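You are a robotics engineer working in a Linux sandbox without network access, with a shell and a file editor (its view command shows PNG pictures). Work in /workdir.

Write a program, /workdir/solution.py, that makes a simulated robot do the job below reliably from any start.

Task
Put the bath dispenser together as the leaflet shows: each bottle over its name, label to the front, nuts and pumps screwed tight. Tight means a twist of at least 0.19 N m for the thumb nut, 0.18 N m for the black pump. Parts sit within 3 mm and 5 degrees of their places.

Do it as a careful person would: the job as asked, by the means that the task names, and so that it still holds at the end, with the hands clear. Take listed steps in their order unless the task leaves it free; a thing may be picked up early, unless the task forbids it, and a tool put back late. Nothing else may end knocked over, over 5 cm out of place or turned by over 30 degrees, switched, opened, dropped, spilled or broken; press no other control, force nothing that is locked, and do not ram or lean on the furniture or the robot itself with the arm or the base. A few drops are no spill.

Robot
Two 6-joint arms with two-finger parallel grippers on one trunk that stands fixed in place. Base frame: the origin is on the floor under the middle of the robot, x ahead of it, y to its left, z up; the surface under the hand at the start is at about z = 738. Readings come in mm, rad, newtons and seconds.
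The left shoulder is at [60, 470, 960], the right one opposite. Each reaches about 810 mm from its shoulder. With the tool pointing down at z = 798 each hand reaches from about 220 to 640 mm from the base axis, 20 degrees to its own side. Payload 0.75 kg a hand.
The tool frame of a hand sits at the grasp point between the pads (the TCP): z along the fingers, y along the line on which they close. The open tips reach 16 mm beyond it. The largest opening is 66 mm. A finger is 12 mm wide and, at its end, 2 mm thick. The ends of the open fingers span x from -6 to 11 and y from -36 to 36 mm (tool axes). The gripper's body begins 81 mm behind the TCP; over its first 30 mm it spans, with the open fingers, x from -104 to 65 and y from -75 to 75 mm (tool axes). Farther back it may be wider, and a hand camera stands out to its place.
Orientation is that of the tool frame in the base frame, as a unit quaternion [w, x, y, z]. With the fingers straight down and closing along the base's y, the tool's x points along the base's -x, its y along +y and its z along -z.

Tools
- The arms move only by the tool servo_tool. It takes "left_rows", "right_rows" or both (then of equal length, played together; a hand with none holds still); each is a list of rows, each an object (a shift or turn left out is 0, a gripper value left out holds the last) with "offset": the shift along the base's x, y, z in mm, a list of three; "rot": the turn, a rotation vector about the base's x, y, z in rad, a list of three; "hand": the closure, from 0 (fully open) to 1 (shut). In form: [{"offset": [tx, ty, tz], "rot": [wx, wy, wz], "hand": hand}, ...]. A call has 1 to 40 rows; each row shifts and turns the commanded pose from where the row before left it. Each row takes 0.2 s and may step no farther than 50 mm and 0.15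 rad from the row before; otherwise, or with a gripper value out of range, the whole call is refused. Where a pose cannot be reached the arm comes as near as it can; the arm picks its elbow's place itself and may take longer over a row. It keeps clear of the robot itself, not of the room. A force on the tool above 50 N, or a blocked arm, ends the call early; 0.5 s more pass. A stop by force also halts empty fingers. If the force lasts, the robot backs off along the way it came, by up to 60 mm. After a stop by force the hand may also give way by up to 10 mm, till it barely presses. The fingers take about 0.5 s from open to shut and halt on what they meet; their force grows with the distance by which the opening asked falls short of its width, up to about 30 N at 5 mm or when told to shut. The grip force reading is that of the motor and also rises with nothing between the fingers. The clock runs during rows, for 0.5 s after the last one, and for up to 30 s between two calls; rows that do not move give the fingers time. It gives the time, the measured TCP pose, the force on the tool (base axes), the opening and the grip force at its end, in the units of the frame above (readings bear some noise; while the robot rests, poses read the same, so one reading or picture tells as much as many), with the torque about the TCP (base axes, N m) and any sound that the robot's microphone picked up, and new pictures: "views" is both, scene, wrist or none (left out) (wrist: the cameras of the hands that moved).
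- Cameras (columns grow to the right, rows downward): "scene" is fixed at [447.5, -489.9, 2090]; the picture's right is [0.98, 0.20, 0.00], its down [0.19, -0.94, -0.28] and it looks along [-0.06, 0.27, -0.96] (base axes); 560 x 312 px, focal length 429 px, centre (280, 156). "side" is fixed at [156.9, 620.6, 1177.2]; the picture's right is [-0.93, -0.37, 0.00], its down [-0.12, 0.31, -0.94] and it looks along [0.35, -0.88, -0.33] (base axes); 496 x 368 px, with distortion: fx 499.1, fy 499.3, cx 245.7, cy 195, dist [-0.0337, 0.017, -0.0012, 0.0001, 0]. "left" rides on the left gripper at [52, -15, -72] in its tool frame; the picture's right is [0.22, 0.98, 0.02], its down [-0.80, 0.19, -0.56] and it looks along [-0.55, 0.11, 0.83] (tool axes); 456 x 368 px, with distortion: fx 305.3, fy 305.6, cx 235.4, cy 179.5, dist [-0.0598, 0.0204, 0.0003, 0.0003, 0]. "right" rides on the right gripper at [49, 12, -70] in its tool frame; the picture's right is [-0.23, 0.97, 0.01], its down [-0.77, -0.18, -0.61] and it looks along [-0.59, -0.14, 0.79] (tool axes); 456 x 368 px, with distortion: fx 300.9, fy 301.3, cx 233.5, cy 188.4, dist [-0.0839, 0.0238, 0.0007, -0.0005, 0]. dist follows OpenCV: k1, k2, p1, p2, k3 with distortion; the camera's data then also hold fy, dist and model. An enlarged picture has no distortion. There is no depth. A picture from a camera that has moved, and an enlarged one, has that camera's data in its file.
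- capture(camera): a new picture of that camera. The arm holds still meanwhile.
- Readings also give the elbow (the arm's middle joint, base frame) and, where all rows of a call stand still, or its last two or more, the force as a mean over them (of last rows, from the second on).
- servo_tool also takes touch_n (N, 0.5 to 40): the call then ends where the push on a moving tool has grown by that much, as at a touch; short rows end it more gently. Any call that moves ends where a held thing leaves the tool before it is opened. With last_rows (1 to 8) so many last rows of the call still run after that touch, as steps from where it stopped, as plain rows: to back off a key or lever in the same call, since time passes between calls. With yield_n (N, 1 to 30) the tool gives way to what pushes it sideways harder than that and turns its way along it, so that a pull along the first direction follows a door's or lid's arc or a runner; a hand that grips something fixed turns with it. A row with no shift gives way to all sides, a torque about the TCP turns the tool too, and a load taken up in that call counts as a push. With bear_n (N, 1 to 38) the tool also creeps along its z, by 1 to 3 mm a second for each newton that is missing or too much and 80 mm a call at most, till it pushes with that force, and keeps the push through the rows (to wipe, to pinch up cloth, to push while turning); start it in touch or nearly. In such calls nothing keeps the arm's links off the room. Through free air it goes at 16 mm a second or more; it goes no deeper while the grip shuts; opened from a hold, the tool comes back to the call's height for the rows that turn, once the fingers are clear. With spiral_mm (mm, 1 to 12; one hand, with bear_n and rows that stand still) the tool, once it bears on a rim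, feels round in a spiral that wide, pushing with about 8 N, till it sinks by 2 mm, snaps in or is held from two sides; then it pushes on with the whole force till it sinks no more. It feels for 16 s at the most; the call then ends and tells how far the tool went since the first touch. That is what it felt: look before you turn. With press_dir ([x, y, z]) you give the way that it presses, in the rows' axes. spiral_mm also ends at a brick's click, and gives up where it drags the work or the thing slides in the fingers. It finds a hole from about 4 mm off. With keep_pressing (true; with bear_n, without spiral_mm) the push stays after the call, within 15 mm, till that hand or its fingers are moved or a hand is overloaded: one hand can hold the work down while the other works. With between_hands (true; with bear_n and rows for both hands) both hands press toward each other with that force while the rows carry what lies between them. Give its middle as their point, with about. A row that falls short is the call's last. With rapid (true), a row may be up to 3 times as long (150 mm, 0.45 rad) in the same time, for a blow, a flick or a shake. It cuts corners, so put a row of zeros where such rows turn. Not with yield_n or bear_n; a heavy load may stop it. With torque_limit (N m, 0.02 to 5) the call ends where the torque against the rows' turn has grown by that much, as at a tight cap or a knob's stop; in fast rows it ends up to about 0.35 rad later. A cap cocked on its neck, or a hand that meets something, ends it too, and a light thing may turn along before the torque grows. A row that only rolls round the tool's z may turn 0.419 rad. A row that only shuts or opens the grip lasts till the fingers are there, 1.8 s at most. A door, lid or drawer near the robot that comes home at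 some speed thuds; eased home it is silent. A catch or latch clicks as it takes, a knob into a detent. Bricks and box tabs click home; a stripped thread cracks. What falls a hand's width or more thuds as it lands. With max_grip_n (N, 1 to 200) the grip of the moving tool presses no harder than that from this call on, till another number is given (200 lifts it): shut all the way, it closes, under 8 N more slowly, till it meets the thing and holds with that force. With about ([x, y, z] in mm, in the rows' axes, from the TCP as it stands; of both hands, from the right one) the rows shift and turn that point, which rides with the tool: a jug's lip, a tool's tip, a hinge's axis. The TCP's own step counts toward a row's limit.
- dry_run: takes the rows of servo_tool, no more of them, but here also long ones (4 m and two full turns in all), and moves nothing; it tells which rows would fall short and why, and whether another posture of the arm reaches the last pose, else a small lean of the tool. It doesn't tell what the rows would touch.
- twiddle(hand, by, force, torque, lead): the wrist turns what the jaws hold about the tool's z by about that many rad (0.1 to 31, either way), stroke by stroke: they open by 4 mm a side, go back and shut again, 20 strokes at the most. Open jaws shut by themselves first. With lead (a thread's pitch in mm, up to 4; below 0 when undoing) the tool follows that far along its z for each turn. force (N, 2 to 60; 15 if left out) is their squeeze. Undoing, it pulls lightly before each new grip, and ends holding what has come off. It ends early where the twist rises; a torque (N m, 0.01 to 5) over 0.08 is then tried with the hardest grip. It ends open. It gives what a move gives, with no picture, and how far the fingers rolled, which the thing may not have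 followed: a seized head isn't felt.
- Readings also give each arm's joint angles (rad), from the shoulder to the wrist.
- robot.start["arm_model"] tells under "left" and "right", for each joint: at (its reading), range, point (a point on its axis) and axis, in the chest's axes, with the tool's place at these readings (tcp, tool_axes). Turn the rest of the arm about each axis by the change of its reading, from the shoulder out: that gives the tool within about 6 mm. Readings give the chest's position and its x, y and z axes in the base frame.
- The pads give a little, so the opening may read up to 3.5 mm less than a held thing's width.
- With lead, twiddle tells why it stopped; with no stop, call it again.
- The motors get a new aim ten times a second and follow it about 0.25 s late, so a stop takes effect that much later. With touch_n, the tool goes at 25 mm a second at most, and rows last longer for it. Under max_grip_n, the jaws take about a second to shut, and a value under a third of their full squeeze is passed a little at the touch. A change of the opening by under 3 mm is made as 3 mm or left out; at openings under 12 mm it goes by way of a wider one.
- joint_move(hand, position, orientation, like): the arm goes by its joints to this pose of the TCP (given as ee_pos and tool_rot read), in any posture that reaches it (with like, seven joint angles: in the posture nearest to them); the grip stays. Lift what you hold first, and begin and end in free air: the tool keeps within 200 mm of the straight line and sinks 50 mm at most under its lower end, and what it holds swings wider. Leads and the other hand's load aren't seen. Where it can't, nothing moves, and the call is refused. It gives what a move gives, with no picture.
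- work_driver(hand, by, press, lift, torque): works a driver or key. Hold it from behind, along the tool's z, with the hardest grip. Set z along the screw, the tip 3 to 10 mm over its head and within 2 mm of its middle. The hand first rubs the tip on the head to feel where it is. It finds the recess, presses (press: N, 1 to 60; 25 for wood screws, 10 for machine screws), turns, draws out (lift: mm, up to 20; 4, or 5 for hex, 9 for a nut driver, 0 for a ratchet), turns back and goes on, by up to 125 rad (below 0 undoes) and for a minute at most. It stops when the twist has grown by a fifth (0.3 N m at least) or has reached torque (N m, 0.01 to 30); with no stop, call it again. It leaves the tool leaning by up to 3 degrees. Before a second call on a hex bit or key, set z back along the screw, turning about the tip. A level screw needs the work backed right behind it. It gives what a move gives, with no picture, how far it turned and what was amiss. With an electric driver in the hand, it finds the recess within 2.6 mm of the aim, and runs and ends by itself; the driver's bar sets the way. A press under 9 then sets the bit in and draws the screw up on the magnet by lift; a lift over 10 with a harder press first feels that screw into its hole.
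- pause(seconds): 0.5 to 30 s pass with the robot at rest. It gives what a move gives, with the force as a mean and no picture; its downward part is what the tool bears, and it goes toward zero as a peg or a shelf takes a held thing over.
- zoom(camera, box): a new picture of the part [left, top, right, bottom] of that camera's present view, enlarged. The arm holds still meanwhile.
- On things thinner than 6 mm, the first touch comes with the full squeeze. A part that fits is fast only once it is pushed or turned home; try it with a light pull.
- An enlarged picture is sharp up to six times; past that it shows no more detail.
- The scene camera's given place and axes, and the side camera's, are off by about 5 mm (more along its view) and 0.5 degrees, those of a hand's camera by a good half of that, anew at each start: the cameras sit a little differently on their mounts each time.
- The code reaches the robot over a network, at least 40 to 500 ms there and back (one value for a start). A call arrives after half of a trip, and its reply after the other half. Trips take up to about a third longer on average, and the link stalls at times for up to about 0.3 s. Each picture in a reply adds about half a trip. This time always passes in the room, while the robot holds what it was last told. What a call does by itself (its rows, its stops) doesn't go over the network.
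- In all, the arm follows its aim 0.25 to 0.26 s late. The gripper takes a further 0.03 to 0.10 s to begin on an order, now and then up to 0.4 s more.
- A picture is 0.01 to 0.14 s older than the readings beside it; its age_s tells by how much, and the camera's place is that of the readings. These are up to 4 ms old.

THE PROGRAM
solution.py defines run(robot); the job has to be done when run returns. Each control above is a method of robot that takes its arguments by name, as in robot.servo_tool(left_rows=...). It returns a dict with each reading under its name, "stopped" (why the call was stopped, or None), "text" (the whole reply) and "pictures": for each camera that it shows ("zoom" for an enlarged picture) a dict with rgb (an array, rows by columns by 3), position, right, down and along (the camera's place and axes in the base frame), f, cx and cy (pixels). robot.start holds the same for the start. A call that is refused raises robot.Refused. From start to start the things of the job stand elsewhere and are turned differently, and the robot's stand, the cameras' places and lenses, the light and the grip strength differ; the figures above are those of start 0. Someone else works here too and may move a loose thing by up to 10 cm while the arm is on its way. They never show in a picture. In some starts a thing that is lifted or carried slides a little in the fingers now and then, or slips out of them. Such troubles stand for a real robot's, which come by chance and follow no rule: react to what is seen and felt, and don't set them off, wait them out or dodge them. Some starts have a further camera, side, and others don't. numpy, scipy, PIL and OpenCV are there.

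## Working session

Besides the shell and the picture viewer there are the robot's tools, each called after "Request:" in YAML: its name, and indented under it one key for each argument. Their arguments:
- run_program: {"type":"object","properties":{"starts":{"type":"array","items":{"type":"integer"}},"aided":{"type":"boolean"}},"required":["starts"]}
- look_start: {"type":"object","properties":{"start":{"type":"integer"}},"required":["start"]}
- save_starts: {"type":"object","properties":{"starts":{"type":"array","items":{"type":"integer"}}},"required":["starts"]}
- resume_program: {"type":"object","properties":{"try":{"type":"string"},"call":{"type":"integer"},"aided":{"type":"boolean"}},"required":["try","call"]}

Start 0 reads:
t: 0.0
left_ee_pos: [286.7, 21.6, 1048.4]
left_tool_rot: [-0.005, 0.003, 1.0, 0.009]
left_contact_force: [-0.7, 1.4, -0.7]
left_ft_torque: [0.04, 0.01, -0.01]
left_grip_width: 66.0
left_grasp_force: 0.0
left_joint angles: [1.101, 0.581, 0.0, 0.752, 0.003, 1.827, 1.096]
left_elbow: [156.9, 279.1, 1177.9]
right_ee_pos: [383.9, -347.1, 1070.5]
right_tool_rot: [-0.006, 0.0, 1.0, -0.001]
right_contact_force: [0.0, -0.7, 1.1]
right_ft_torque: [-0.02, 0.03, -0.01]
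right_grip_width: 66.0
right_grasp_force: 0.0
right_joint angles: [0.361, -0.035, 0.0, 1.578, 0.003, 1.611, 0.36]
right_elbow: [106.0, -453.1, 1262.0]
chest position: [0.1, 0.1, 960.0]
chest axes: [[1.0, 0.0, 0.0], [0.0, 1.0, 0.0], [0.0, 0.0, 1.0]]
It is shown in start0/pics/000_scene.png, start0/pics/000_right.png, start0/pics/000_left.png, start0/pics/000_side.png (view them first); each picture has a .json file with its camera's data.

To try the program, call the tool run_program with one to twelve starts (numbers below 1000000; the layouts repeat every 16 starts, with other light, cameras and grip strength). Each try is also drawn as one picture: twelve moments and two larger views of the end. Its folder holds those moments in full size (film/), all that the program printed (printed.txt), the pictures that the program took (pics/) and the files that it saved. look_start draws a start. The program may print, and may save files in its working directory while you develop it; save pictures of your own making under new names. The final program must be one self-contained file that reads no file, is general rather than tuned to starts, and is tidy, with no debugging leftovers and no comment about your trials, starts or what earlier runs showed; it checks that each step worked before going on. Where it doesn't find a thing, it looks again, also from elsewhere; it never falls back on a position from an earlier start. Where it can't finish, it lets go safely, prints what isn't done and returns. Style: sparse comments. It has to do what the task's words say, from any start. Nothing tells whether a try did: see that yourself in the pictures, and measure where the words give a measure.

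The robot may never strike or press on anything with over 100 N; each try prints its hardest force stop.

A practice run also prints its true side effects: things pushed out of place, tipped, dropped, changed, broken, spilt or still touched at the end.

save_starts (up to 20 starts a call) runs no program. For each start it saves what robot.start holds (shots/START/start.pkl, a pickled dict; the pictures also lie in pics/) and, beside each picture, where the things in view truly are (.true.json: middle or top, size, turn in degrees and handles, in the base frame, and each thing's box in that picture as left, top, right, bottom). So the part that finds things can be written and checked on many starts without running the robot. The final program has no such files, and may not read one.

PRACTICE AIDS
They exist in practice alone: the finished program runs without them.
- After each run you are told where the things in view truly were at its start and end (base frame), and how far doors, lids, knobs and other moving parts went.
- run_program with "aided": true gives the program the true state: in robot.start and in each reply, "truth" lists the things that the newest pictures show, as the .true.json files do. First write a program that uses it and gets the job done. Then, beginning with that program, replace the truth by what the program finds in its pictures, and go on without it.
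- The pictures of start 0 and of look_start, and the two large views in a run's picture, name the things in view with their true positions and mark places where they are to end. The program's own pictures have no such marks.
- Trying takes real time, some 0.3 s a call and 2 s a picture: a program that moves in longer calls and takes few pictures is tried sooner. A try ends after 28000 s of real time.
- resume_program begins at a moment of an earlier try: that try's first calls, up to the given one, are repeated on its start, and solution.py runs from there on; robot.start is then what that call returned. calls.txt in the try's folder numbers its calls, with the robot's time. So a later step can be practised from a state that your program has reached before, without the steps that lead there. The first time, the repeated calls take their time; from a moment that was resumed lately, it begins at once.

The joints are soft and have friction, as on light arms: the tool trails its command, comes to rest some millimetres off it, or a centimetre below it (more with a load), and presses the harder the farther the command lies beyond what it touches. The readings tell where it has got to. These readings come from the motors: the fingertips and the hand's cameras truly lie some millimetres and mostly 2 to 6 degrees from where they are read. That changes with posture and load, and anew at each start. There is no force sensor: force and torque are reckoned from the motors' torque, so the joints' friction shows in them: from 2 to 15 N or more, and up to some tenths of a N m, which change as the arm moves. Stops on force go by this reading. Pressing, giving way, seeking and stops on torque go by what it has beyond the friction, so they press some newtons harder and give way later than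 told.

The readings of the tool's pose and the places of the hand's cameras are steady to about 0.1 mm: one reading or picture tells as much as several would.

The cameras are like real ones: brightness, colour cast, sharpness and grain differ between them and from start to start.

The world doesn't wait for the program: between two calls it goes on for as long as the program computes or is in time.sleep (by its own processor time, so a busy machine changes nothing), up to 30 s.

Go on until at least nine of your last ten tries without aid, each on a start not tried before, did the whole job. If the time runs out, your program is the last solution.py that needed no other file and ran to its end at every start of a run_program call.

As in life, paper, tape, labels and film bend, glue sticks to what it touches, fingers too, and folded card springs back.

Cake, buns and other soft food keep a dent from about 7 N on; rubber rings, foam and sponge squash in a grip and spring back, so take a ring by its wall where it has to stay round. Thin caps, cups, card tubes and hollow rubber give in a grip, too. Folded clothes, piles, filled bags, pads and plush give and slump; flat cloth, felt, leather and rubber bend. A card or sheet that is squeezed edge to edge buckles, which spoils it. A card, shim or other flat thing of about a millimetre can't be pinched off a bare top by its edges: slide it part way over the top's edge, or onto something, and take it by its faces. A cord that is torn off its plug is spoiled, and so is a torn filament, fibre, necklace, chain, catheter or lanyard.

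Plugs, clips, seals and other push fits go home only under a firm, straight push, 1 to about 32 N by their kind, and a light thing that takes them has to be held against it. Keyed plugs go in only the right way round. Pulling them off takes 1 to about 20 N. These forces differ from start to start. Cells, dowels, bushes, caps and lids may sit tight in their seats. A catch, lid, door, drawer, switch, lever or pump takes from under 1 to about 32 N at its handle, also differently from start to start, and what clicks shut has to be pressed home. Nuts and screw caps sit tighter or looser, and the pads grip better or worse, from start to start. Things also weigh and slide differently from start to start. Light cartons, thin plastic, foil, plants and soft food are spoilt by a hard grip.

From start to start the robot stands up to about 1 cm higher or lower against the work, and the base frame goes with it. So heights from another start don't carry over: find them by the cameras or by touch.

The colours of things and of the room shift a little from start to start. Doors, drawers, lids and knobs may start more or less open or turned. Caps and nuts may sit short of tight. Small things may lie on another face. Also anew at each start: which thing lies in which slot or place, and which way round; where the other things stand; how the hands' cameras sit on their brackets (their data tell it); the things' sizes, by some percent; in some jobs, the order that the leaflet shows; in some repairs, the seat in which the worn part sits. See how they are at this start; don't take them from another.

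```bash
cd /workdir; ls -laR . | head -50; for f in start0/pics/*.json; do echo $f; cat $f; echo; done; nproc; free -g; python3 -V; pip list 2>/dev/null
```

```text
.:
total 16
drwxr-xr-x  4 agent agent 4096 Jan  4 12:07 .
drwxr-xr-x 22 root  root  4096 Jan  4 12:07 ..
drwxr-xr-x  2 agent agent 4096 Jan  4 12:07 pics
drwxr-xr-x  3 agent agent 4096 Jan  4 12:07 start0

./pics:
total 8
drwxr-xr-x 2 agent agent 4096 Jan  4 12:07 .
drwxr-xr-x 4 agent agent 4096 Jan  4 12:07 ..

./start0:
total 12
drwxr-xr-x 3 agent agent 4096 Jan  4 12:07 .
drwxr-xr-x 4 agent agent 4096 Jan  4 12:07 ..
drwxr-xr-x 2 agent agent 4096 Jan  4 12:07 pics

./start0/pics:
total 1084
drwxr-xr-x 2 agent agent   4096 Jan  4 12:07 .
drwxr-xr-x 3 agent agent   4096 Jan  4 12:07 ..
-rw-r--r-- 1 agent agent    272 Jan  1  1970 000_left.json
-rw-r--r-- 1 agent agent 241439 Jan  1  1970 000_left.png
-rw-r--r-- 1 agent agent    277 Jan  1  1970 000_right.json
-rw-r--r-- 1 agent agent 255139 Jan  1  1970 000_right.png
-rw-r--r-- 1 agent agent    196 Jan  1  1970 000_scene.json
-rw-r--r-- 1 agent agent 282113 Jan  1  1970 000_scene.png
-rw-r--r-- 1 agent agent    274 Jan  1  1970 000_side.json
-rw-r--r-- 1 agent agent 301161 Jan  1  1970 000_side.png
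start0/pics/000_left.json
{"position": [236.0, 4.9, 1120.4], "right": [-0.2139, 0.9768, 0.0026], "down": [0.8112, 0.1762, 0.5575], "along": [0.5441, 0.1213, -0.8302], "f": 305.3, "cx": 235.4, "cy": 179.5, "fy": 305.6, "dist": [-0.0598, 0.0204, 0.0003, 0.0003, 0], "model": "radial", "age_s": 0.104}
start0/pics/000_right.json
{"position": [336.4, -335.0, 1140.9], "right": [0.2269, 0.9739, -0.0102], "down": [0.7793, -0.1753, 0.6015], "along": [0.584, -0.1445, -0.7988], "f": 300.9, "cx": 233.5, "cy": 188.4, "fy": 301.3, "dist": [-0.0839, 0.0238, 0.0007, -0.0005, 0], "model": "radial", "age_s": 0.097}
start0/pics/000_scene.json
{"position": [447.5, -489.9, 2090.0], "right": [0.9798, 0.2001, 0.0], "down": [0.1923, -0.9413, -0.2775], "along": [-0.0555, 0.2719, -0.9607], "f": 428.6, "cx": 280.0, "cy": 156.0, "age_s": 0.108}
start0/pics/000_side.json
{"position": [156.9, 620.6, 1177.2], "right": [-0.9282, -0.3721, 0.0], "down": [-0.1224, 0.3053, -0.9443], "along": [0.3514, -0.8765, -0.329], "f": 499.1, "cx": 245.7, "cy": 195.0, "fy": 499.3, "dist": [-0.0337, 0.017, -0.0012, 0.0001, 0], "model": "radial", "age_s": 0.101}
2
               total        used        free      shared  buff/cache   available
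Mem:               3           0           3           0           0           3
Swap:              0           0           0
Python 3.13.15
```

View /workdir/start0/pics/000_scene.png

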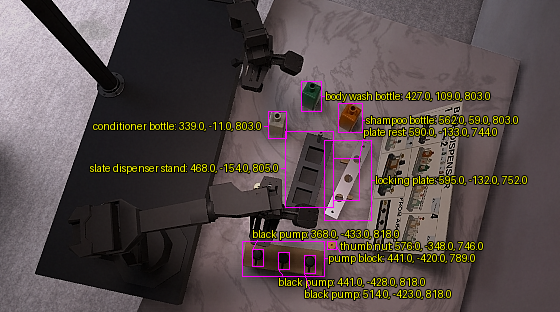

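View /workdir/start0/pics/000_right.png

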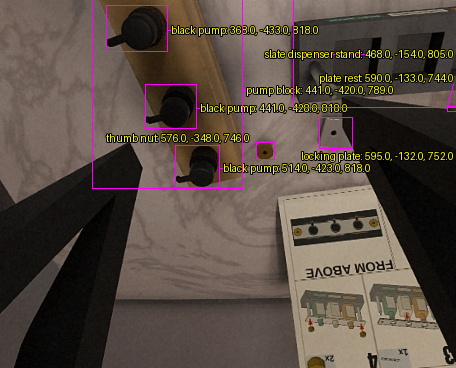

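View /workdir/start0/pics/000_left.png

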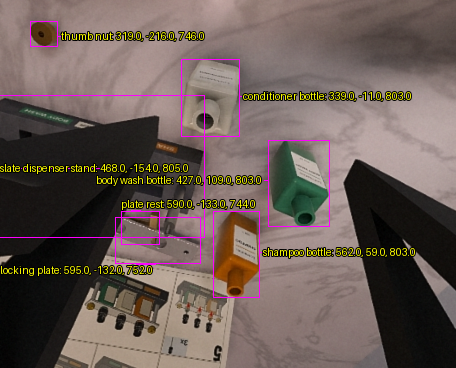

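View /workdir/start0/pics/000_side.png

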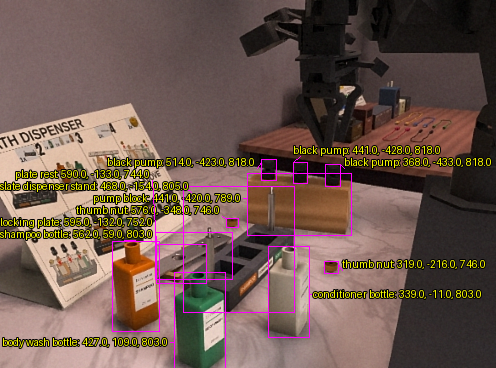

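Request:
save_starts:
  starts: [0,1,2,3,4,5,6,7,8,9,10,11,12,13,14,15]

```text
shots/0: start.pkl, pics/000_scene.true.json, pics/000_right.true.json, pics/000_left.true.json, pics/000_side.true.json
shots/1: start.pkl, pics/000_scene.true.json, pics/000_right.true.json, pics/000_left.true.json, pics/000_side.true.json
shots/2: start.pkl, pics/000_scene.true.json, pics/000_right.true.json, pics/000_left.true.json, pics/000_side.true.json
shots/3: start.pkl, pics/000_scene.true.json, pics/000_right.true.json, pics/000_left.true.json, pics/000_side.true.json
shots/4: start.pkl, pics/000_scene.true.json, pics/000_right.true.json, pics/000_left.true.json, pics/000_side.true.json
shots/5: start.pkl, pics/000_scene.true.json, pics/000_right.true.json, pics/000_left.true.json, pics/000_side.true.json
shots/6: start.pkl, pics/000_scene.true.json, pics/000_right.true.json, pics/000_left.true.json, pics/000_side.true.json
shots/7: start.pkl, pics/000_scene.true.json, pics/000_right.true.json, pics/000_left.true.json, pics/000_side.true.json
shots/8: start.pkl, pics/000_scene.true.json, pics/000_right.true.json, pics/000_left.true.json, pics/000_side.true.json
shots/9: start.pkl, pics/000_scene.true.json, pics/000_right.true.json, pics/000_left.true.json, pics/000_side.true.json
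shots/10: start.pkl, pics/000_scene.true.json, pics/000_right.true.json, pics/000_left.true.json, pics/000_side.true.json
shots/11: start.pkl, pics/000_scene.true.json, pics/000_right.true.json, pics/000_left.true.json, pics/000_side.true.json
shots/12: start.pkl, pics/000_scene.true.json, pics/000_right.true.json, pics/000_left.true.json, pics/000_side.true.json
shots/13: start.pkl, pics/000_scene.true.json, pics/000_right.true.json, pics/000_left.true.json, pics/000_side.true.json
shots/14: start.pkl, pics/000_scene.true.json, pics/000_right.true.json, pics/000_left.true.json, pics/000_side.true.json
shots/15: start.pkl, pics/000_scene.true.json, pics/000_right.true.json, pics/000_left.true.json, pics/000_side.true.json
```

```bash
cd /workdir; python3 -c "
import numpy, scipy, cv2, PIL; print(numpy.__version__, scipy.__version__, cv2.__version__, PIL.__version__)"; python3 -c "import matplotlib; print(matplotlib.__version__)"; python3 -c "import torch"; which gcc g++ cc; ls -R shots | head -40
```

```text
2.3.5 1.16.1 4.12.0 12.3.0
shots:
0
1
10
11
12
13
14
15
2
3
4
5
6
7
8
9

shots/0:
pics
start.pkl

shots/0/pics:
000_left.json
000_left.png
000_left.true.json
000_right.json
000_right.png
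000_right.true.json
000_scene.json
000_scene.png
000_scene.true.json
000_side.json
000_side.png
000_side.true.json

shots/1:
pics
start.pkl
Traceback (most recent call last):
  File "<string>", line 1, in <module>
    import matplotlib; print(matplotlib.__version__)
    ^^^^^^^^^^^^^^^^^
ModuleNotFoundError: No module named 'matplotlib'
Traceback (most recent call last):
  File "<string>", line 1, in <module>
    import torch
ModuleNotFoundError: No module named 'torch'
which: no gcc in (/usr/local/sbin:/usr/local/bin:/usr/sbin:/usr/bin:/sbin:/bin)
which: no g++ in (/usr/local/sbin:/usr/local/bin:/usr/sbin:/usr/bin:/sbin:/bin)
which: no cc in (/usr/local/sbin:/usr/local/bin:/usr/sbin:/usr/bin:/sbin:/bin)
```

```bash
cd /workdir; cat shots/0/pics/000_scene.true.json; echo; python3 -c "
import pickle
s=pickle.load(open('shots/0/start.pkl','rb'))
for k,v in s.items():
    if k!='pictures': print(k,':',v)
for k,v in s['pictures'].items():
    print(k,{a:(b if a!='rgb' else b.shape) for a,b in v.items()})
"
```

```text
{"time_s": 0.0, "things": [{"name": "shampoo bottle", "centre": [562.0, 59.0, 803.0], "size": [49.0, 49.0, 131.0], "yaw": -111.0, "tilt": 0, "foot_top_z": [738.0, 868.0], "box": [338, 103, 362, 132]}, {"name": "conditioner bottle", "centre": [339.0, -11.0, 803.0], "size": [49.0, 49.0, 131.0], "yaw": -92.0, "tilt": 0, "foot_top_z": [738.0, 868.0], "box": [268, 111, 286, 138]}, {"name": "body wash bottle", "centre": [427.0, 109.0, 803.0], "size": [49.0, 49.0, 131.0], "yaw": -106.0, "tilt": 0, "foot_top_z": [738.0, 868.0], "box": [301, 81, 321, 111]}, {"name": "locking plate", "centre": [595.0, -132.0, 752.0], "size": [271.0, 43.0, 5.0], "yaw": -105.0, "tilt": 0, "foot_top_z": [750.0, 755.0], "box": [324, 140, 371, 220]}, {"name": "thumb nut", "centre": [319.0,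 -216.0, 746.0], "size": [26.0, 26.0, 16.0], "yaw": -80.0, "tilt": 0, "foot_top_z": [738.0, 753.0]}, {"name": "thumb nut", "centre": [576.0, -348.0, 746.0], "size": [26.0, 26.0, 16.0], "yaw": -93.0, "tilt": 0, "foot_top_z": [738.0, 753.0], "box": [327, 241, 336, 249]}, {"name": "black pump", "centre": [368.0, -433.0, 818.0], "size": [31.0, 47.0, 128.0], "yaw": 4.0, "tilt": 0, "foot_top_z": [754.0, 882.0], "box": [252, 249, 263, 266]}, {"name": "black pump", "centre": [441.0, -428.0, 818.0], "size": [31.0, 47.0, 128.0], "yaw": 4.0, "tilt": 0, "foot_top_z": [754.0, 882.0], "box": [278, 252, 289, 269]}, {"name": "black pump", "centre": [514.0, -423.0, 818.0], "size": [31.0, 47.0, 128.0], "yaw": 4.0, "tilt": 0, "foot_top_z": [754.0, 882.0], "box": [304, 255, 315, 273]}, {"name": "pump block", "centre": [441.0, -420.0, 789.0], "size": [69.0, 226.0, 103.0], "yaw": -86.0, "tilt": 0, "foot_top_z": [738.0, 841.0], "box": [242, 241, 324, 276]}, {"name": "slate dispenser stand", "centre": [468.0, -154.0, 805.0], "size": [275.0, 88.0, 133.0], "yaw": -96.0, "tilt": 0, "foot_top_z": [738.0, 871.0], "box": [285, 131, 333, 207]}, {"name": "plate rest", "centre": [590.0, -133.0, 744.0], "size": [125.0, 61.0, 12.0], "yaw": -92.0, "tilt": 0, "foot_top_z": [738.0, 750.0], "box": [333, 158, 359, 200]}]}
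stopped : None
text : t: 0.0
left_ee_pos: [286.7, 21.6, 1048.4]
left_tool_rot: [-0.005, 0.003, 1.0, 0.009]
left_contact_force: [-0.7, 1.4, -0.7]
left_ft_torque: [0.04, 0.01, -0.01]
left_grip_width: 66.0
left_grasp_force: 0.0
left_joint angles: [1.101, 0.581, 0.0, 0.752, 0.003, 1.827, 1.096]
left_elbow: [156.9, 279.1, 1177.9]
right_ee_pos: [383.9, -347.1, 1070.5]
right_tool_rot: [-0.006, 0.0, 1.0, -0.001]
right_contact_force: [0.0, -0.7, 1.1]
right_ft_torque: [-0.02, 0.03, -0.01]
right_grip_width: 66.0
right_grasp_force: 0.0
right_joint angles: [0.361, -0.035, 0.0, 1.578, 0.003, 1.611, 0.36]
right_elbow: [106.0, -453.1, 1262.0]
chest position: [0.1, 0.1, 960.0]
chest axes: [[1.0, 0.0, 0.0], [0.0, 1.0, 0.0], [0.0, 0.0, 1.0]]
t : 0.0
left_ee_pos : [286.7, 21.6, 1048.4]
left_tool_rot : [-0.005, 0.003, 1.0, 0.009]
left_contact_force : [-0.7, 1.4, -0.7]
left_ft_torque : [0.04, 0.01, -0.01]
left_grip_width : 66.0
left_grasp_force : 0.0
left_joint angles : [1.101, 0.581, 0.0, 0.752, 0.003, 1.827, 1.096]
left_elbow : [156.9, 279.1, 1177.9]
right_ee_pos : [383.9, -347.1, 1070.5]
right_tool_rot : [-0.006, 0.0, 1.0, -0.001]
right_contact_force : [0.0, -0.7, 1.1]
right_ft_torque : [-0.02, 0.03, -0.01]
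right_grip_width : 66.0
right_grasp_force : 0.0
right_joint angles : [0.361, -0.035, 0.0, 1.578, 0.003, 1.611, 0.36]
right_elbow : [106.0, -453.1, 1262.0]
chest position : [0.1, 0.1, 960.0]
chest axes : [[1.0, 0.0, 0.0], [0.0, 1.0, 0.0], [0.0, 0.0, 1.0]]
arm_model : {'left': {'at': [1.10165, 0.58172, 0.0, 0.75311, 0.00262, 1.82684, 1.09589], 'range': [[-3.05433, 3.05433], [-1.81514, 1.22173], [0.0, 0.0], [0.03491, 3.10669], [-3.05433, 3.05433], [-1.8326, 2.19911], [-3.05433, 3.05433]], 'point': [[60.0, 470.0, -48.0], [60.0, 470.0, 0.0], [60.0, 470.0, 0.0], [157.0, 278.6, 217.9], [245.0, 105.1, 264.7], [288.9, 18.4, 288.1], [287.7, 20.2, 183.3]], 'axis': [[0.0, 0.0, -1.0], [0.8919, 0.4522, 0.0], [0.0, 0.0, 0.0], [0.8919, 0.4522, 0.0], [-0.4396, 0.8672, -0.2338], [0.8922, 0.4516, -0.0026], [0.0113, -0.0167, 0.9998]], 'slides': [False, False, False, False, False, False, False], 'tcp': [286.7, 21.7, 88.4], 'tool_axes': [[-0.9999, 0.0055, 0.0106], [0.0056, 0.9998, 0.0166], [-0.0105, 0.0166, -0.9998]]}, 'right': {'at': [0.36076, -0.03438, 0.0, 1.57725, 0.00332, 1.61164, 0.35989], 'range': [[-3.05433, 3.05433], [-1.81514, 1.22173], [0.0, 0.0], [0.03491, 3.10669], [-3.05433, 3.05433], [-1.8326, 2.19911], [-3.05433, 3.05433]], 'point': [[60.0, -470.0, -48.1], [60.0, -470.0, 0.0], [60.0, -470.0, 0.0], [106.0, -452.6, 301.9], [293.1, -382.1, 307.5], [386.6, -346.8, 310.3], [385.2, -346.9, 205.5]], 'axis': [[0.0, 0.0, 1.0], [-0.353, 0.9356, 0.0], [0.0, 0.0, 0.0], [-0.353, 0.9356, 0.0], [0.9352, 0.3529, 0.028], [-0.3531, 0.9356, 0.0034], [-0.0133, -0.0014, -0.9999]], 'slides': [False, False, False, False, False, False, False], 'tcp': [384.0, -347.0, 110.5], 'tool_axes': [[-0.9999, -0.0002, 0.0125], [-0.0002, 1.0, -0.0014], [-0.0125, -0.0014, -0.9999]]}}
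scene {'position': array([ 447.5, -489.9, 2090. ]), 'right': array([0.9798, 0.2001, 0.    ]), 'down': array([ 0.1923, -0.9413, -0.2775]), 'along': array([-0.0555,  0.2719, -0.9607]), 'f': 428.6, 'cx': 280.0, 'cy': 156.0, 'age_s': 0.108, 'rgb': (312, 560, 3)}
right {'position': array([ 336.4, -335. , 1140.9]), 'right': array([ 0.2269,  0.9739, -0.0102]), 'down': array([ 0.7793, -0.1753,  0.6015]), 'along': array([ 0.584 , -0.1445, -0.7988]), 'f': 300.9, 'cx': 233.5, 'cy': 188.4, 'fy': 301.3, 'dist': array([-0.0839,  0.0238,  0.0007, -0.0005,  0.    ]), 'model': 'radial', 'age_s': 0.097, 'rgb': (368, 456, 3)}
left {'position': array([ 236. ,    4.9, 1120.4]), 'right': array([-0.2139,  0.9768,  0.0026]), 'down': array([0.8112, 0.1762, 0.5575]), 'along': array([ 0.5441,  0.1213, -0.8302]), 'f': 305.3, 'cx': 235.4, 'cy': 179.5, 'fy': 305.6, 'dist': array([-0.0598,  0.0204,  0.0003,  0.0003,  0.    ]), 'model': 'radial', 'age_s': 0.104, 'rgb': (368, 456, 3)}
side {'position': array([ 156.9,  620.6, 1177.2]), 'right': array([-0.9282, -0.3721,  0.    ]), 'down': array([-0.1224,  0.3053, -0.9443]), 'along': array([ 0.3514, -0.8765, -0.329 ]), 'f': 499.1, 'cx': 245.7, 'cy': 195.0, 'fy': 499.3, 'dist': array([-0.0337,  0.017 , -0.0012,  0.0001,  0.    ]), 'model': 'radial', 'age_s': 0.101, 'rgb': (368, 496, 3)}
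```

```bash
cd /workdir; mkdir -p tmp; python3 -c "
import cv2,numpy as np
ims=[cv2.imread(f'shots/{i}/pics/000_scene.png') for i in range(16)]
print([im.shape for im in ims])
for k in range(2):
    cv2.imwrite(f'tmp/m{k}.png',np.vstack([np.hstack(ims[k*8+r*2:k*8+r*2+2]) for r in range(4)]))
"
```

```text
[(312, 560, 3), (312, 560, 3), (312, 560, 3), (312, 560, 3), (312, 560, 3), (312, 560, 3), (312, 560, 3), (312, 560, 3), (312, 560, 3), (312, 560, 3), (312, 560, 3), (312, 560, 3), (312, 560, 3), (312, 560, 3), (312, 560, 3), (312, 560, 3)]
```

View /workdir/tmp/m0.png

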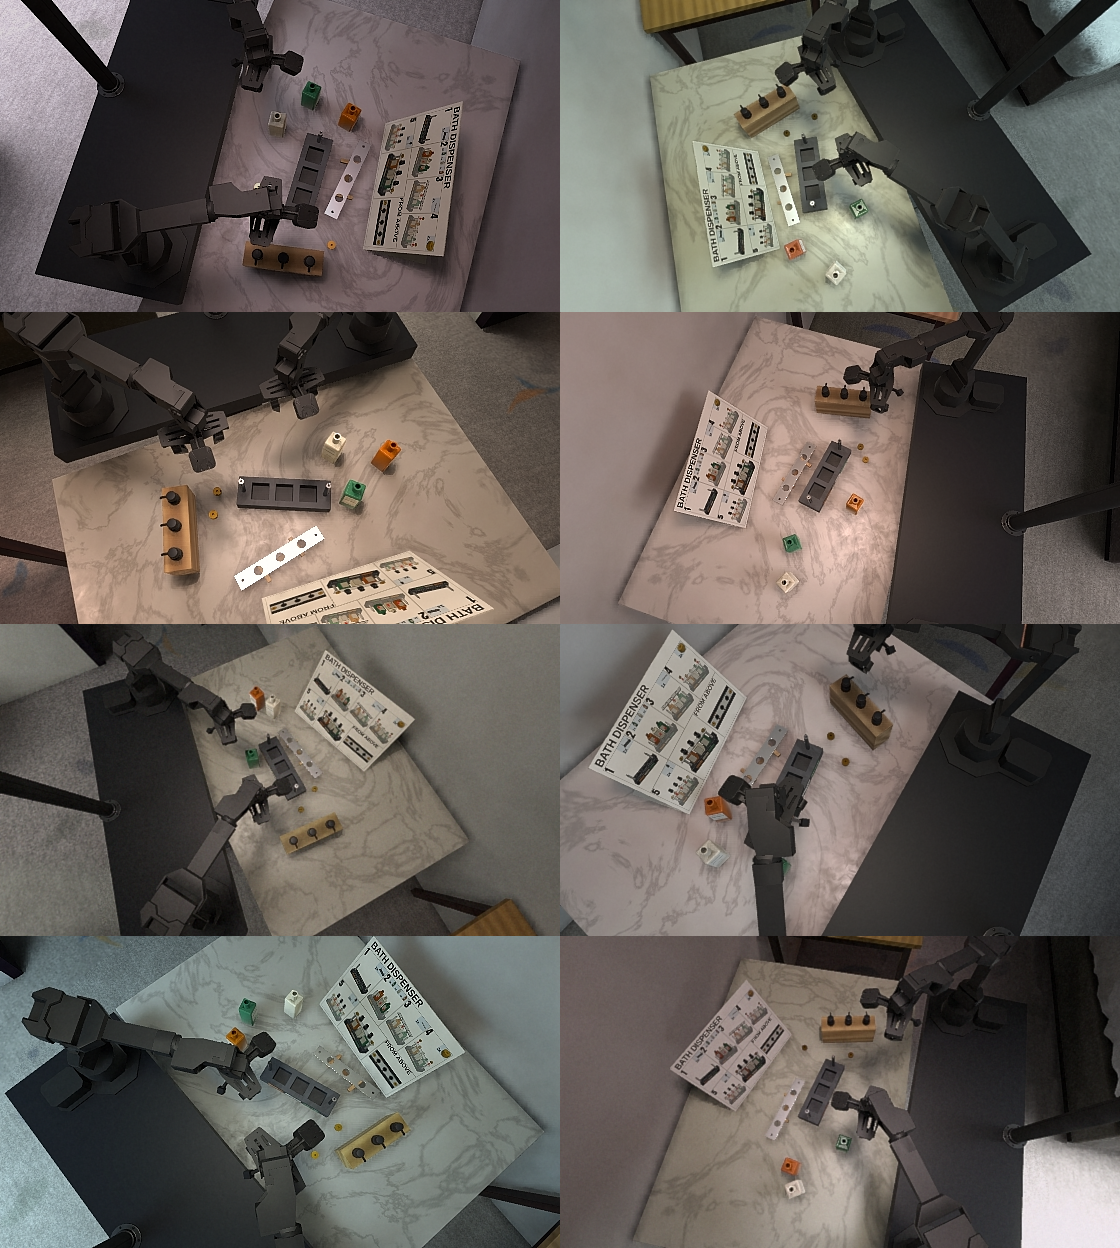

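View /workdir/tmp/m1.png

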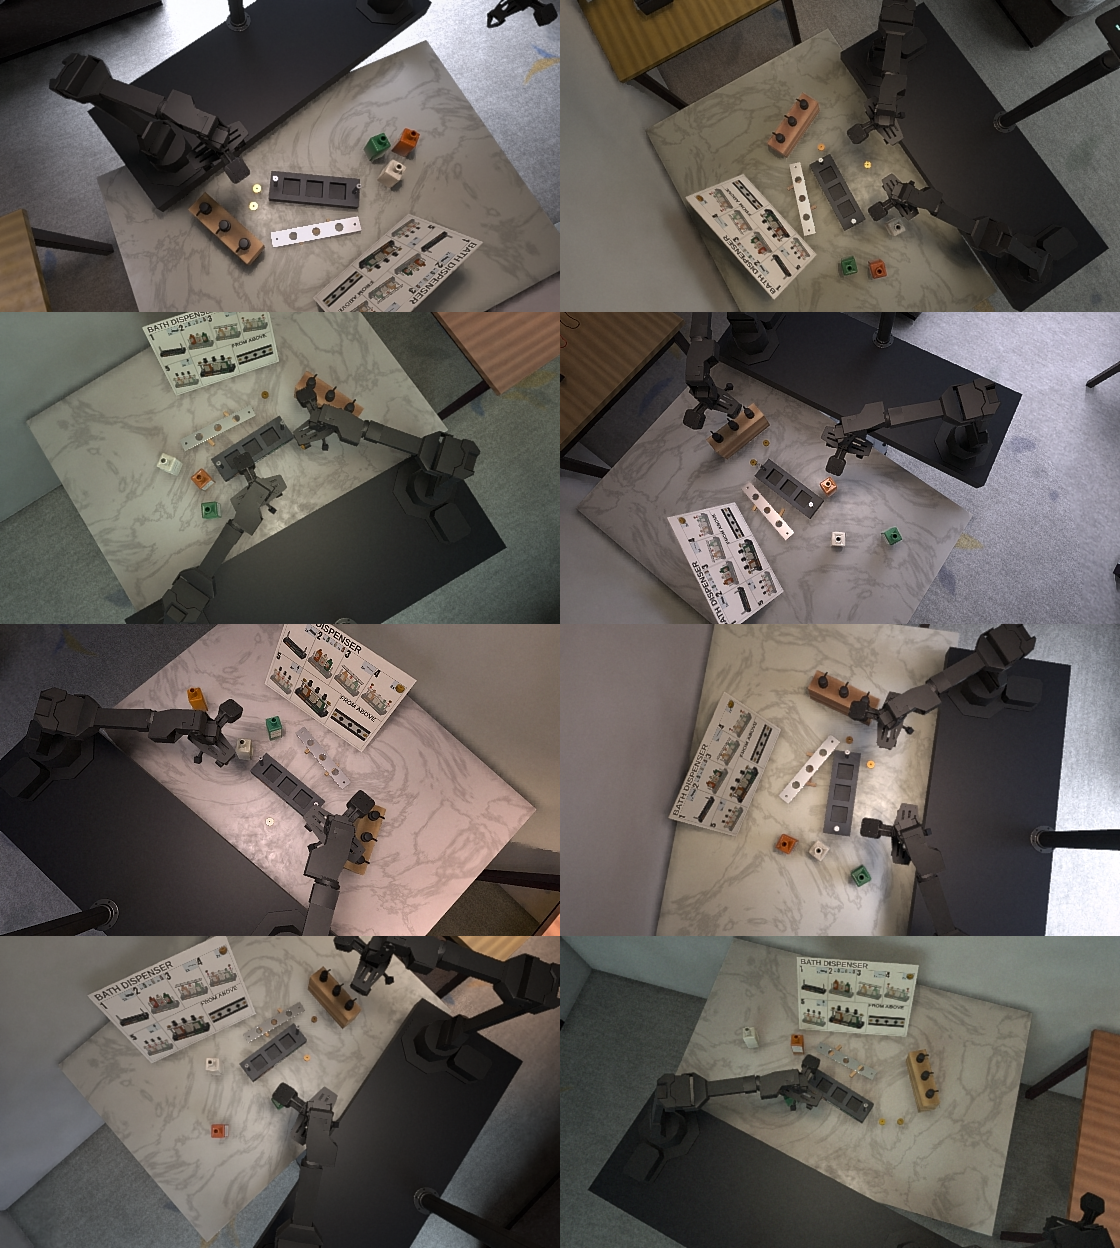

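```bash
cd /workdir; cat > tmp/lay.py <<'E'
import json,pickle,sys,glob
for i in range(16):
    s=pickle.load(open(f'shots/{i}/start.pkl','rb'))
    th={}
    for f in glob.glob(f'shots/{i}/pics/*.true.json'):
        for t in json.load(open(f))['things']:
            th[(t['name'],tuple(t['centre']))]=t
    print('==',i,s['chest position'],s['left_ee_pos'],s['right_ee_pos'],s['pictures']['scene']['position'],s['pictures']['scene']['f'], s['pictures'].get('side',{}).get('position'))
    for k in sorted(th):
        t=th[k]; print('   ',t['name'][:14],[int(x) for x in t['centre']],[int(x) for x in t['size']],int(t['yaw']),t['tilt'] or '',[int(x) for x in t['foot_top_z']],{a:b for a,b in t.items() if a not in('name','centre','size','yaw','tilt','foot_top_z','box')} or '')
E
python3 tmp/lay.py | sed 's/, /,/g'
```

```text
== 0 [0.1,0.1,960.0] [286.7,21.6,1048.4] [383.9,-347.1,1070.5] [ 447.5 -489.9 2090. ] 428.6 [ 156.9  620.6 1177.2]
    black pump [368,-433,818] [31,47,128] 4  [754,882] 
    black pump [441,-428,818] [31,47,128] 4  [754,882] 
    black pump [514,-423,818] [31,47,128] 4  [754,882] 
    body wash bott [427,109,803] [49,49,131] -106  [738,868] 
    conditioner bo [339,-11,803] [49,49,131] -92  [738,868] 
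    locking plate [595,-132,752] [271,43,5] -105  [750,755] 
    plate rest [590,-133,744] [125,61,12] -92  [738,750] 
    pump block [441,-420,789] [69,226,103] -86  [738,841] 
    shampoo bottle [562,59,803] [49,49,131] -111  [738,868] 
    slate dispense [468,-154,805] [275,88,133] -96  [738,871] 
    thumb nut [319,-216,746] [26,26,16] -80  [738,753] 
    thumb nut [576,-348,746] [26,26,16] -93  [738,753] 
== 1 [0.0,-0.0,960.0] [351.7,14.3,998.4] [334.3,-250.3,1065.7] [ 479.3  175.7 1799.4] 273.7 [  10.7 -827.6 1116.7]
    black pump [443,-405,824] [33,49,133] 8  [757,891] 
    black pump [519,-394,824] [33,49,133] 8  [757,891] 
    black pump [595,-384,824] [33,49,133] 8  [757,891] 
    body wash bott [379,121,808] [51,51,136] -179  [740,876] 
    conditioner bo [545,273,808] [51,51,136] -67  [740,876] 
    leaflet [749,-93,863] [388,178,245] -100  [740,985] 
    locking plate [596,-80,754] [282,45,5] -97  [752,757] 
    plate rest [591,-81,746] [117,58,12] -111  [740,752] 
    pump block [518,-386,794] [72,235,107] -82  [740,848] 
    shampoo bottle [636,143,808] [51,51,136] -92  [740,876] 
    slate dispense [478,-83,810] [287,92,139] -107  [740,879] 
    thumb nut [358,-300,748] [27,27,16] -58  [740,756] 
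    thumb nut [492,-284,748] [27,27,16] -99  [740,756] 
== 2 [-0.1,0.0,960.3] [343.7,76.1,997.3] [377.4,-175.5,997.8] [ 781.6 -126.1 1755.5] 340.5 [ 119.8  786.  1090.8]
    black pump [434,-308,823] [32,48,130] -11  [758,888] 
    black pump [507,-323,823] [32,48,130] -11  [758,888] 
    black pump [580,-337,823] [32,48,130] -11  [758,888] 
    body wash bott [577,183,807] [50,50,133] 47  [741,874] 
    conditioner bo [418,191,807] [50,50,133] 36  [741,874] 
    locking plate [668,-75,755] [275,44,5] -79  [752,757] 
    plate rest [673,-76,747] [132,65,11] -73  [741,752] 
    pump block [509,-315,793] [70,229,105] -101  [741,846] 
    shampoo bottle [498,332,807] [50,50,133] 118  [741,874] 
    slate dispense [498,0,809] [279,90,136] -113  [741,877] 
    thumb nut [417,-189,749] [26,26,16] -62  [741,757] 
    thumb nut [483,-221,749] [26,26,16] -87  [741,757] 
== 3 [-0.0,-0.1,960.1] [381.5,637.1,993.8] [330.8,-255.3,1057.1] [ 353.6  269.4 1981.8] 326.1 [ 282.5 -916.7 1110.8]
    black pump [394,-385,829] [31,46,126] 4  [766,892] 
    black pump [467,-380,829] [31,46,126] 4  [766,892] 
    black pump [540,-375,829] [31,46,126] 4  [766,892] 
    body wash bott [542,212,814] [49,49,129] 120  [749,879] 
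    conditioner bo [530,339,814] [49,49,129] -124  [749,879] 
    locking plate [602,-56,764] [268,43,5] -107  [762,767] 
    pump block [467,-373,801] [68,224,102] -86  [749,852] 
    shampoo bottle [352,33,814] [49,49,129] -113  [749,879] 
    slate dispense [481,-64,816] [272,88,132] -106  [749,882] 
    thumb nut [340,-161,757] [25,25,16] -79  [749,765] 
    thumb nut [369,-211,757] [25,25,16] -56  [749,765] 
== 4 [0.2,0.1,959.9] [343.5,77.5,1006.3] [359.6,-211.0,1007.1] [ 381.7 -383.3 1853.6] 256.2 [  764.4 -1305.6  1205.2]
    black pump [444,-362,830] [33,49,133] 4  [764,897] 
    black pump [522,-357,830] [33,49,133] 11  [764,897] 
    black pump [597,-351,830] [33,49,133] 4  [764,897] 
    body wash bott [400,34,814] [51,51,136] 82  [746,883] 
    conditioner bo [568,248,814] [51,51,136] -58  [746,883] 
    locking plate [613,11,761] [283,45,5] -73  [758,763] 
    plate rest [610,16,752] [116,57,12] -76  [746,758] 
    pump block [520,-348,800] [72,235,107] -86  [746,854] 
    shampoo bottle [513,313,814] [51,51,136] -68  [746,883] 
    slate dispense [510,-36,816] [287,92,139] -82  [746,886] 
    thumb nut [526,-239,755] [27,27,16] -67  [746,763] 
    thumb nut [615,-174,755] [27,27,16] -25  [746,763] 
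== 5 [0.1,0.1,960.1] [350.8,30.9,1028.0] [396.1,-400.5,1065.7] [ 177.5  120.9 1791.7] 364.4 [-325.   369.7 1097.4]
    black pump [338,-382,823] [30,45,123] -17  [762,885] 
    black pump [404,-407,823] [30,45,123] -21  [762,885] 
    black pump [471,-433,823] [30,45,123] -21  [762,885] 
    body wash bott [368,116,809] [47,47,126] 87  [746,872] 
    conditioner bo [535,178,809] [47,47,126] -102  [746,872] 
    locking plate [596,-119,759] [262,42,5] -88  [757,761] 
    plate rest [594,-117,751] [119,58,11] -99  [746,757] 
    pump block [407,-400,795] [66,218,100] -111  [746,845] 
    shampoo bottle [597,70,809] [47,47,126] -138  [746,872] 
    slate dispense [468,-108,810] [266,85,129] -82  [746,875] 
    thumb nut [370,-250,753] [25,25,15] -95  [746,761] 
    thumb nut [453,-302,753] [25,25,15] -137  [746,761] 
== 6 [-0.1,-0.1,960.1] [334.8,110.1,993.5] [267.6,-109.0,1060.8] [ 293.2  -92.2 1767.7] 298.5 [ 373.9  802.8 1263.4]
    black pump [463,-271,821] [30,45,124] -9  [759,882] 
    black pump [534,-282,821] [30,45,124] -9  [759,882] 
    black pump [604,-293,821] [30,45,124] -9  [759,882] 
    body wash bott [524,323,806] [48,48,127] 25  [743,869] 
    conditioner bo [662,243,806] [48,48,127] 100  [743,869] 
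    locking plate [644,-56,756] [263,42,5] 100  [754,759] 
    plate rest [642,-53,748] [126,62,11] -93  [743,754] 
    pump block [535,-274,793] [67,219,100] -99  [743,843] 
    shampoo bottle [426,269,806] [48,48,127] -83  [743,869] 
    slate dispense [486,12,807] [266,86,129] -71  [743,872] 
    thumb nut [371,-192,750] [25,25,15] -79  [743,758] 
    thumb nut [493,-177,750] [25,25,15] -132  [743,758] 
== 7 [0.0,0.1,960.1] [333.5,114.8,996.2] [315.1,-158.9,1094.5] [ 377.   310.3 1786.9] 263.3 [ 460.8 1227.5 1260.3]
    black pump [422,-338,822] [31,47,127] 16  [758,885] 
    black pump [493,-318,822] [31,47,127] 10  [758,885] 
    black pump [564,-298,822] [31,47,127] 16  [758,885] 
    body wash bott [392,174,807] [49,49,130] -94  [741,872] 
    conditioner bo [521,369,807] [49,49,130] -54  [741,872] 
    locking plate [655,85,756] [270,43,5] 81  [754,759] 
    plate rest [655,81,748] [114,56,12] -92  [741,754] 
    pump block [491,-311,793] [69,225,103] -74  [741,844] 
    shampoo bottle [555,299,807] [49,49,130] -6  [741,872] 
    slate dispense [530,-18,808] [274,88,133] -99  [742,875] 
    thumb nut [454,-215,749] [25,25,16] -121  [742,757] 
    thumb nut [660,-200,749] [25,25,16] -87  [742,757] 
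== 8 [-0.0,-0.0,960.0] [409.5,563.8,995.2] [247.7,-369.6,1043.0] [ 563.  -448.3 1952.8] 373.7 [  126.4 -1021.5  1246.5]
    black pump [280,-495,830] [33,49,135] 10  [762,897] 
    black pump [357,-482,830] [33,49,135] 10  [762,897] 
    black pump [433,-469,830] [33,49,135] 10  [762,897] 
    body wash bott [452,66,814] [52,52,138] -106  [745,882] 
    conditioner bo [549,39,814] [52,52,138] 107  [745,882] 
    locking plate [532,-263,759] [286,46,5] -119  [757,762] 
    plate rest [529,-265,751] [115,56,12] -115  [745,757] 
    pump block [355,-474,799] [72,238,109] -80  [745,853] 
    shampoo bottle [501,150,814] [52,52,138] -65  [745,882] 
    slate dispense [426,-181,815] [290,93,141] -135  [745,886] 
    thumb nut [303,-322,753] [27,27,17] 103  [745,761] 
    thumb nut [342,-366,753] [27,27,17] -107  [745,761] 
== 9 [-0.0,-0.1,959.9] [351.9,9.2,1008.5] [289.0,-204.2,1131.1] [ 541.8  -40.7 2218.5] 359.1 [  -7.3 -888.6 1301.8]
    black pump [429,-490,833] [34,51,139] 28  [763,902] 
    black pump [502,-458,833] [34,51,139] 24  [763,902] 
    black pump [575,-426,833] [34,51,139] 24  [763,902] 
    body wash bott [612,126,816] [53,53,142] 160  [745,887] 
    conditioner bo [385,102,816] [53,53,142] -97  [745,887] 
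    locking plate [630,-190,760] [294,47,5] -110  [757,762] 
    plate rest [630,-194,751] [131,64,12] -92  [745,757] 
    shampoo bottle [529,194,816] [53,53,142] -110  [745,887] 
    slate dispense [498,-134,818] [299,96,145] -95  [745,890] 
    thumb nut [332,-159,754] [28,28,17] -44  [745,762] 
    thumb nut [452,-325,754] [28,28,17] -113  [745,762] 
== 10 [-0.0,-0.0,959.9] [286.0,33.2,1040.7] [362.7,-205.7,1039.2] [ 182.1   29.8 2183.9] 400.5 [ 276.1 1106.5 1406.3]
    black pump [424,-391,819] [34,50,137] 26  [750,888] 
    black pump [496,-357,819] [34,50,137] 26  [750,888] 
    black pump [567,-322,819] [34,50,137] 26  [750,888] 
    body wash bott [353,199,803] [53,53,140] -23  [732,873] 
    conditioner bo [568,252,803] [53,53,140] -51  [732,873] 
    locking plate [616,42,748] [291,46,5] -92  [745,750] 
    plate rest [613,40,739] [128,63,13] -73  [732,745] 
    pump block [492,-349,788] [74,243,111] -64  [732,843] 
    shampoo bottle [460,174,803] [53,53,140] -77  [732,873] 
    slate dispense [482,-32,804] [295,95,143] -86  [732,876] 
    thumb nut [401,-204,741] [27,27,17] -92  [733,749] 
    thumb nut [642,-172,741] [27,27,17] -111  [733,749] 
== 11 [0.1,0.0,960.0] [335.0,110.5,989.7] [405.9,-291.1,1019.4] [ 587.1  215.4 1881.2] 288.0 [-372.2 -286.2 1210.4]
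    black pump [341,-312,815] [32,47,129] -20  [751,879] 
    black pump [411,-338,815] [32,47,129] -20  [751,879] 
    black pump [481,-364,815] [32,47,129] -16  [751,879] 
    body wash bott [497,385,800] [50,50,132] 54  [734,866] 
    conditioner bo [597,217,800] [50,50,132] -65  [734,866] 
    locking plate [632,-80,748] [273,44,5] -109  [746,751] 
    plate rest [628,-79,740] [117,57,12] -87  [734,746] 
    pump block [414,-331,786] [69,228,104] -110  [734,838] 
    shampoo bottle [444,94,800] [50,50,132] -117  [734,866] 
    slate dispense [518,-45,801] [277,89,135] -99  [734,869] 
    thumb nut [397,-229,742] [26,26,16] -82  [734,750] 
    thumb nut [493,-231,742] [26,26,16] -118  [734,750] 
== 12 [-0.0,0.3,960.0] [351.0,25.6,992.6] [362.4,-355.8,1019.9] [ 254.1 -293.8 1845.3] 323.4 [ 965.3  538.  1299.9]
    black pump [391,-486,822] [30,45,121] 17  [761,882] 
    black pump [458,-466,822] [30,45,121] 15  [761,882] 
    black pump [525,-445,822] [30,45,121] 17  [761,882] 
    body wash bott [565,-6,807] [47,47,124] -34  [745,869] 
    conditioner bo [445,23,807] [47,47,124] 33  [745,869] 
    locking plate [602,-196,760] [257,41,5] 77  [758,762] 
    plate rest [598,-195,752] [117,58,12] -100  [745,758] 
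    pump block [456,-459,794] [65,214,98] -73  [745,843] 
    shampoo bottle [476,268,807] [47,47,124] -128  [745,869] 
    slate dispense [441,-167,809] [261,84,127] -91  [745,872] 
    thumb nut [312,-196,753] [24,24,15] -88  [745,760] 
    thumb nut [436,-380,753] [24,24,15] -99  [745,760] 
== 13 [-0.0,0.1,960.0] [281.3,65.7,1071.6] [352.9,-221.9,1045.7] [ 435.9   97.1 2226.8] 428.6 [ 330.3  808.5 1215.8]
    black pump [432,-358,830] [33,49,133] -17  [763,896] 
    black pump [506,-380,830] [33,49,133] -17  [763,896] 
    black pump [579,-402,830] [33,49,133] -17  [763,896] 
    body wash bott [358,211,814] [51,51,136] -51  [746,882] 
    conditioner bo [503,152,814] [51,51,136] -118  [746,882] 
    locking plate [587,-117,760] [282,45,5] 60  [757,762] 
    plate rest [582,-116,752] [114,56,11] -92  [746,757] 
    pump block [508,-372,800] [72,235,107] -107  [746,853] 
    shampoo bottle [612,149,814] [51,51,136] -108  [746,882] 
    slate dispense [461,-50,816] [286,92,139] -89  [746,885] 
    thumb nut [379,-166,754] [27,27,16] -179  [746,762] 
    thumb nut [467,-240,754] [27,27,16] -58  [746,762] 
== 14 [-0.1,-0.0,959.8] [287.4,12.7,1042.9] [373.2,-386.8,1084.4] [ 337.6   69.  1829.3] 283.9 [ 712.7  739.1 1232.9]
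    black pump [378,-427,812] [30,45,122] -16  [751,873] 
    black pump [446,-446,812] [30,45,122] -16  [751,873] 
    black pump [513,-465,812] [30,45,122] -16  [751,873] 
    body wash bott [392,3,798] [47,47,125] 70  [735,860] 
    conditioner bo [665,33,798] [47,47,125] 122  [735,860] 
    locking plate [590,-244,749] [260,41,5] 65  [747,751] 
    plate rest [593,-243,741] [115,57,11] -104  [735,747] 
    pump block [448,-439,785] [66,216,99] -106  [735,834] 
    shampoo bottle [508,214,798] [47,47,125] -55  [735,860] 
    slate dispense [521,-140,799] [263,85,128] -108  [735,863] 
    thumb nut [403,-199,743] [24,24,15] -88  [735,750] 
    thumb nut [466,-345,743] [24,24,15] -122  [735,750] 
== 15 [-0.0,-0.1,960.1] [341.9,83.3,984.7] [299.9,-744.3,1107.3] [  64.2 -213.9 2333.8] 428.6 [  613.1 -1145.7  1377.1]
    black pump [605,-297,814] [30,44,120] 39  [753,874] 
    black pump [660,-254,814] [30,44,120] 39  [753,874] 
    black pump [714,-211,814] [30,44,120] 39  [753,874] 
    body wash bott [375,164,799] [46,46,123] 46  [738,861] 
    conditioner bo [513,416,799] [46,46,123] 124  [738,861] 
    locking plate [608,50,752] [255,41,5] 88  [750,755] 
    plate rest [609,52,744] [131,64,12] -108  [738,750] 
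    shampoo bottle [570,239,799] [46,46,123] -65  [738,861] 
    slate dispense [468,6,801] [259,83,126] -96  [738,863] 
    thumb nut [454,-182,745] [24,24,15] -115  [738,752] 
    thumb nut [487,-242,745] [24,24,15] -69  [738,752] 
```

```bash
cd /workdir; cat > solution.py <<'E'
import numpy as np, pickle, time
def run(robot):
    print(robot.start.keys())
    t=time.time()
    r=robot.zoom(camera="scene",box=[345,95,475,265]); print(r['text'],time.time()-t)
    print({k:(v if k!='rgb' else v.shape) for k,v in r['pictures']['zoom'].items()})
    r=robot.zoom(camera="scene",box=[270,125,380,225]); print(r['text'],time.time()-t)
    r=robot.zoom(camera="side",box=[100,170,350,368]); print(time.time()-t)
    r=robot.zoom(camera="left",box=[160,40,350,300]); print(time.time()-t)
    print({k:(v if k!='rgb' else v.shape) for k,v in r['pictures']['zoom'].items()})
    r=robot.zoom(camera="right",box=[90,0,290,200]); print(time.time()-t)
    r=robot.servo_tool(right_rows=[{"offset":[0,15,0],"rot":[0,-0.1,0]}]*10+[{}]*2,views="wrist"); print(r['text'],time.time()-t)
    print(r.keys())
    print(r.get('truth'))
    r=robot.zoom(camera="right",box=[100,0,356,200]); print(time.time()-t)
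    print([m for m in dir(robot) if not m.startswith('_')])
E
```

```text
(no output)
```

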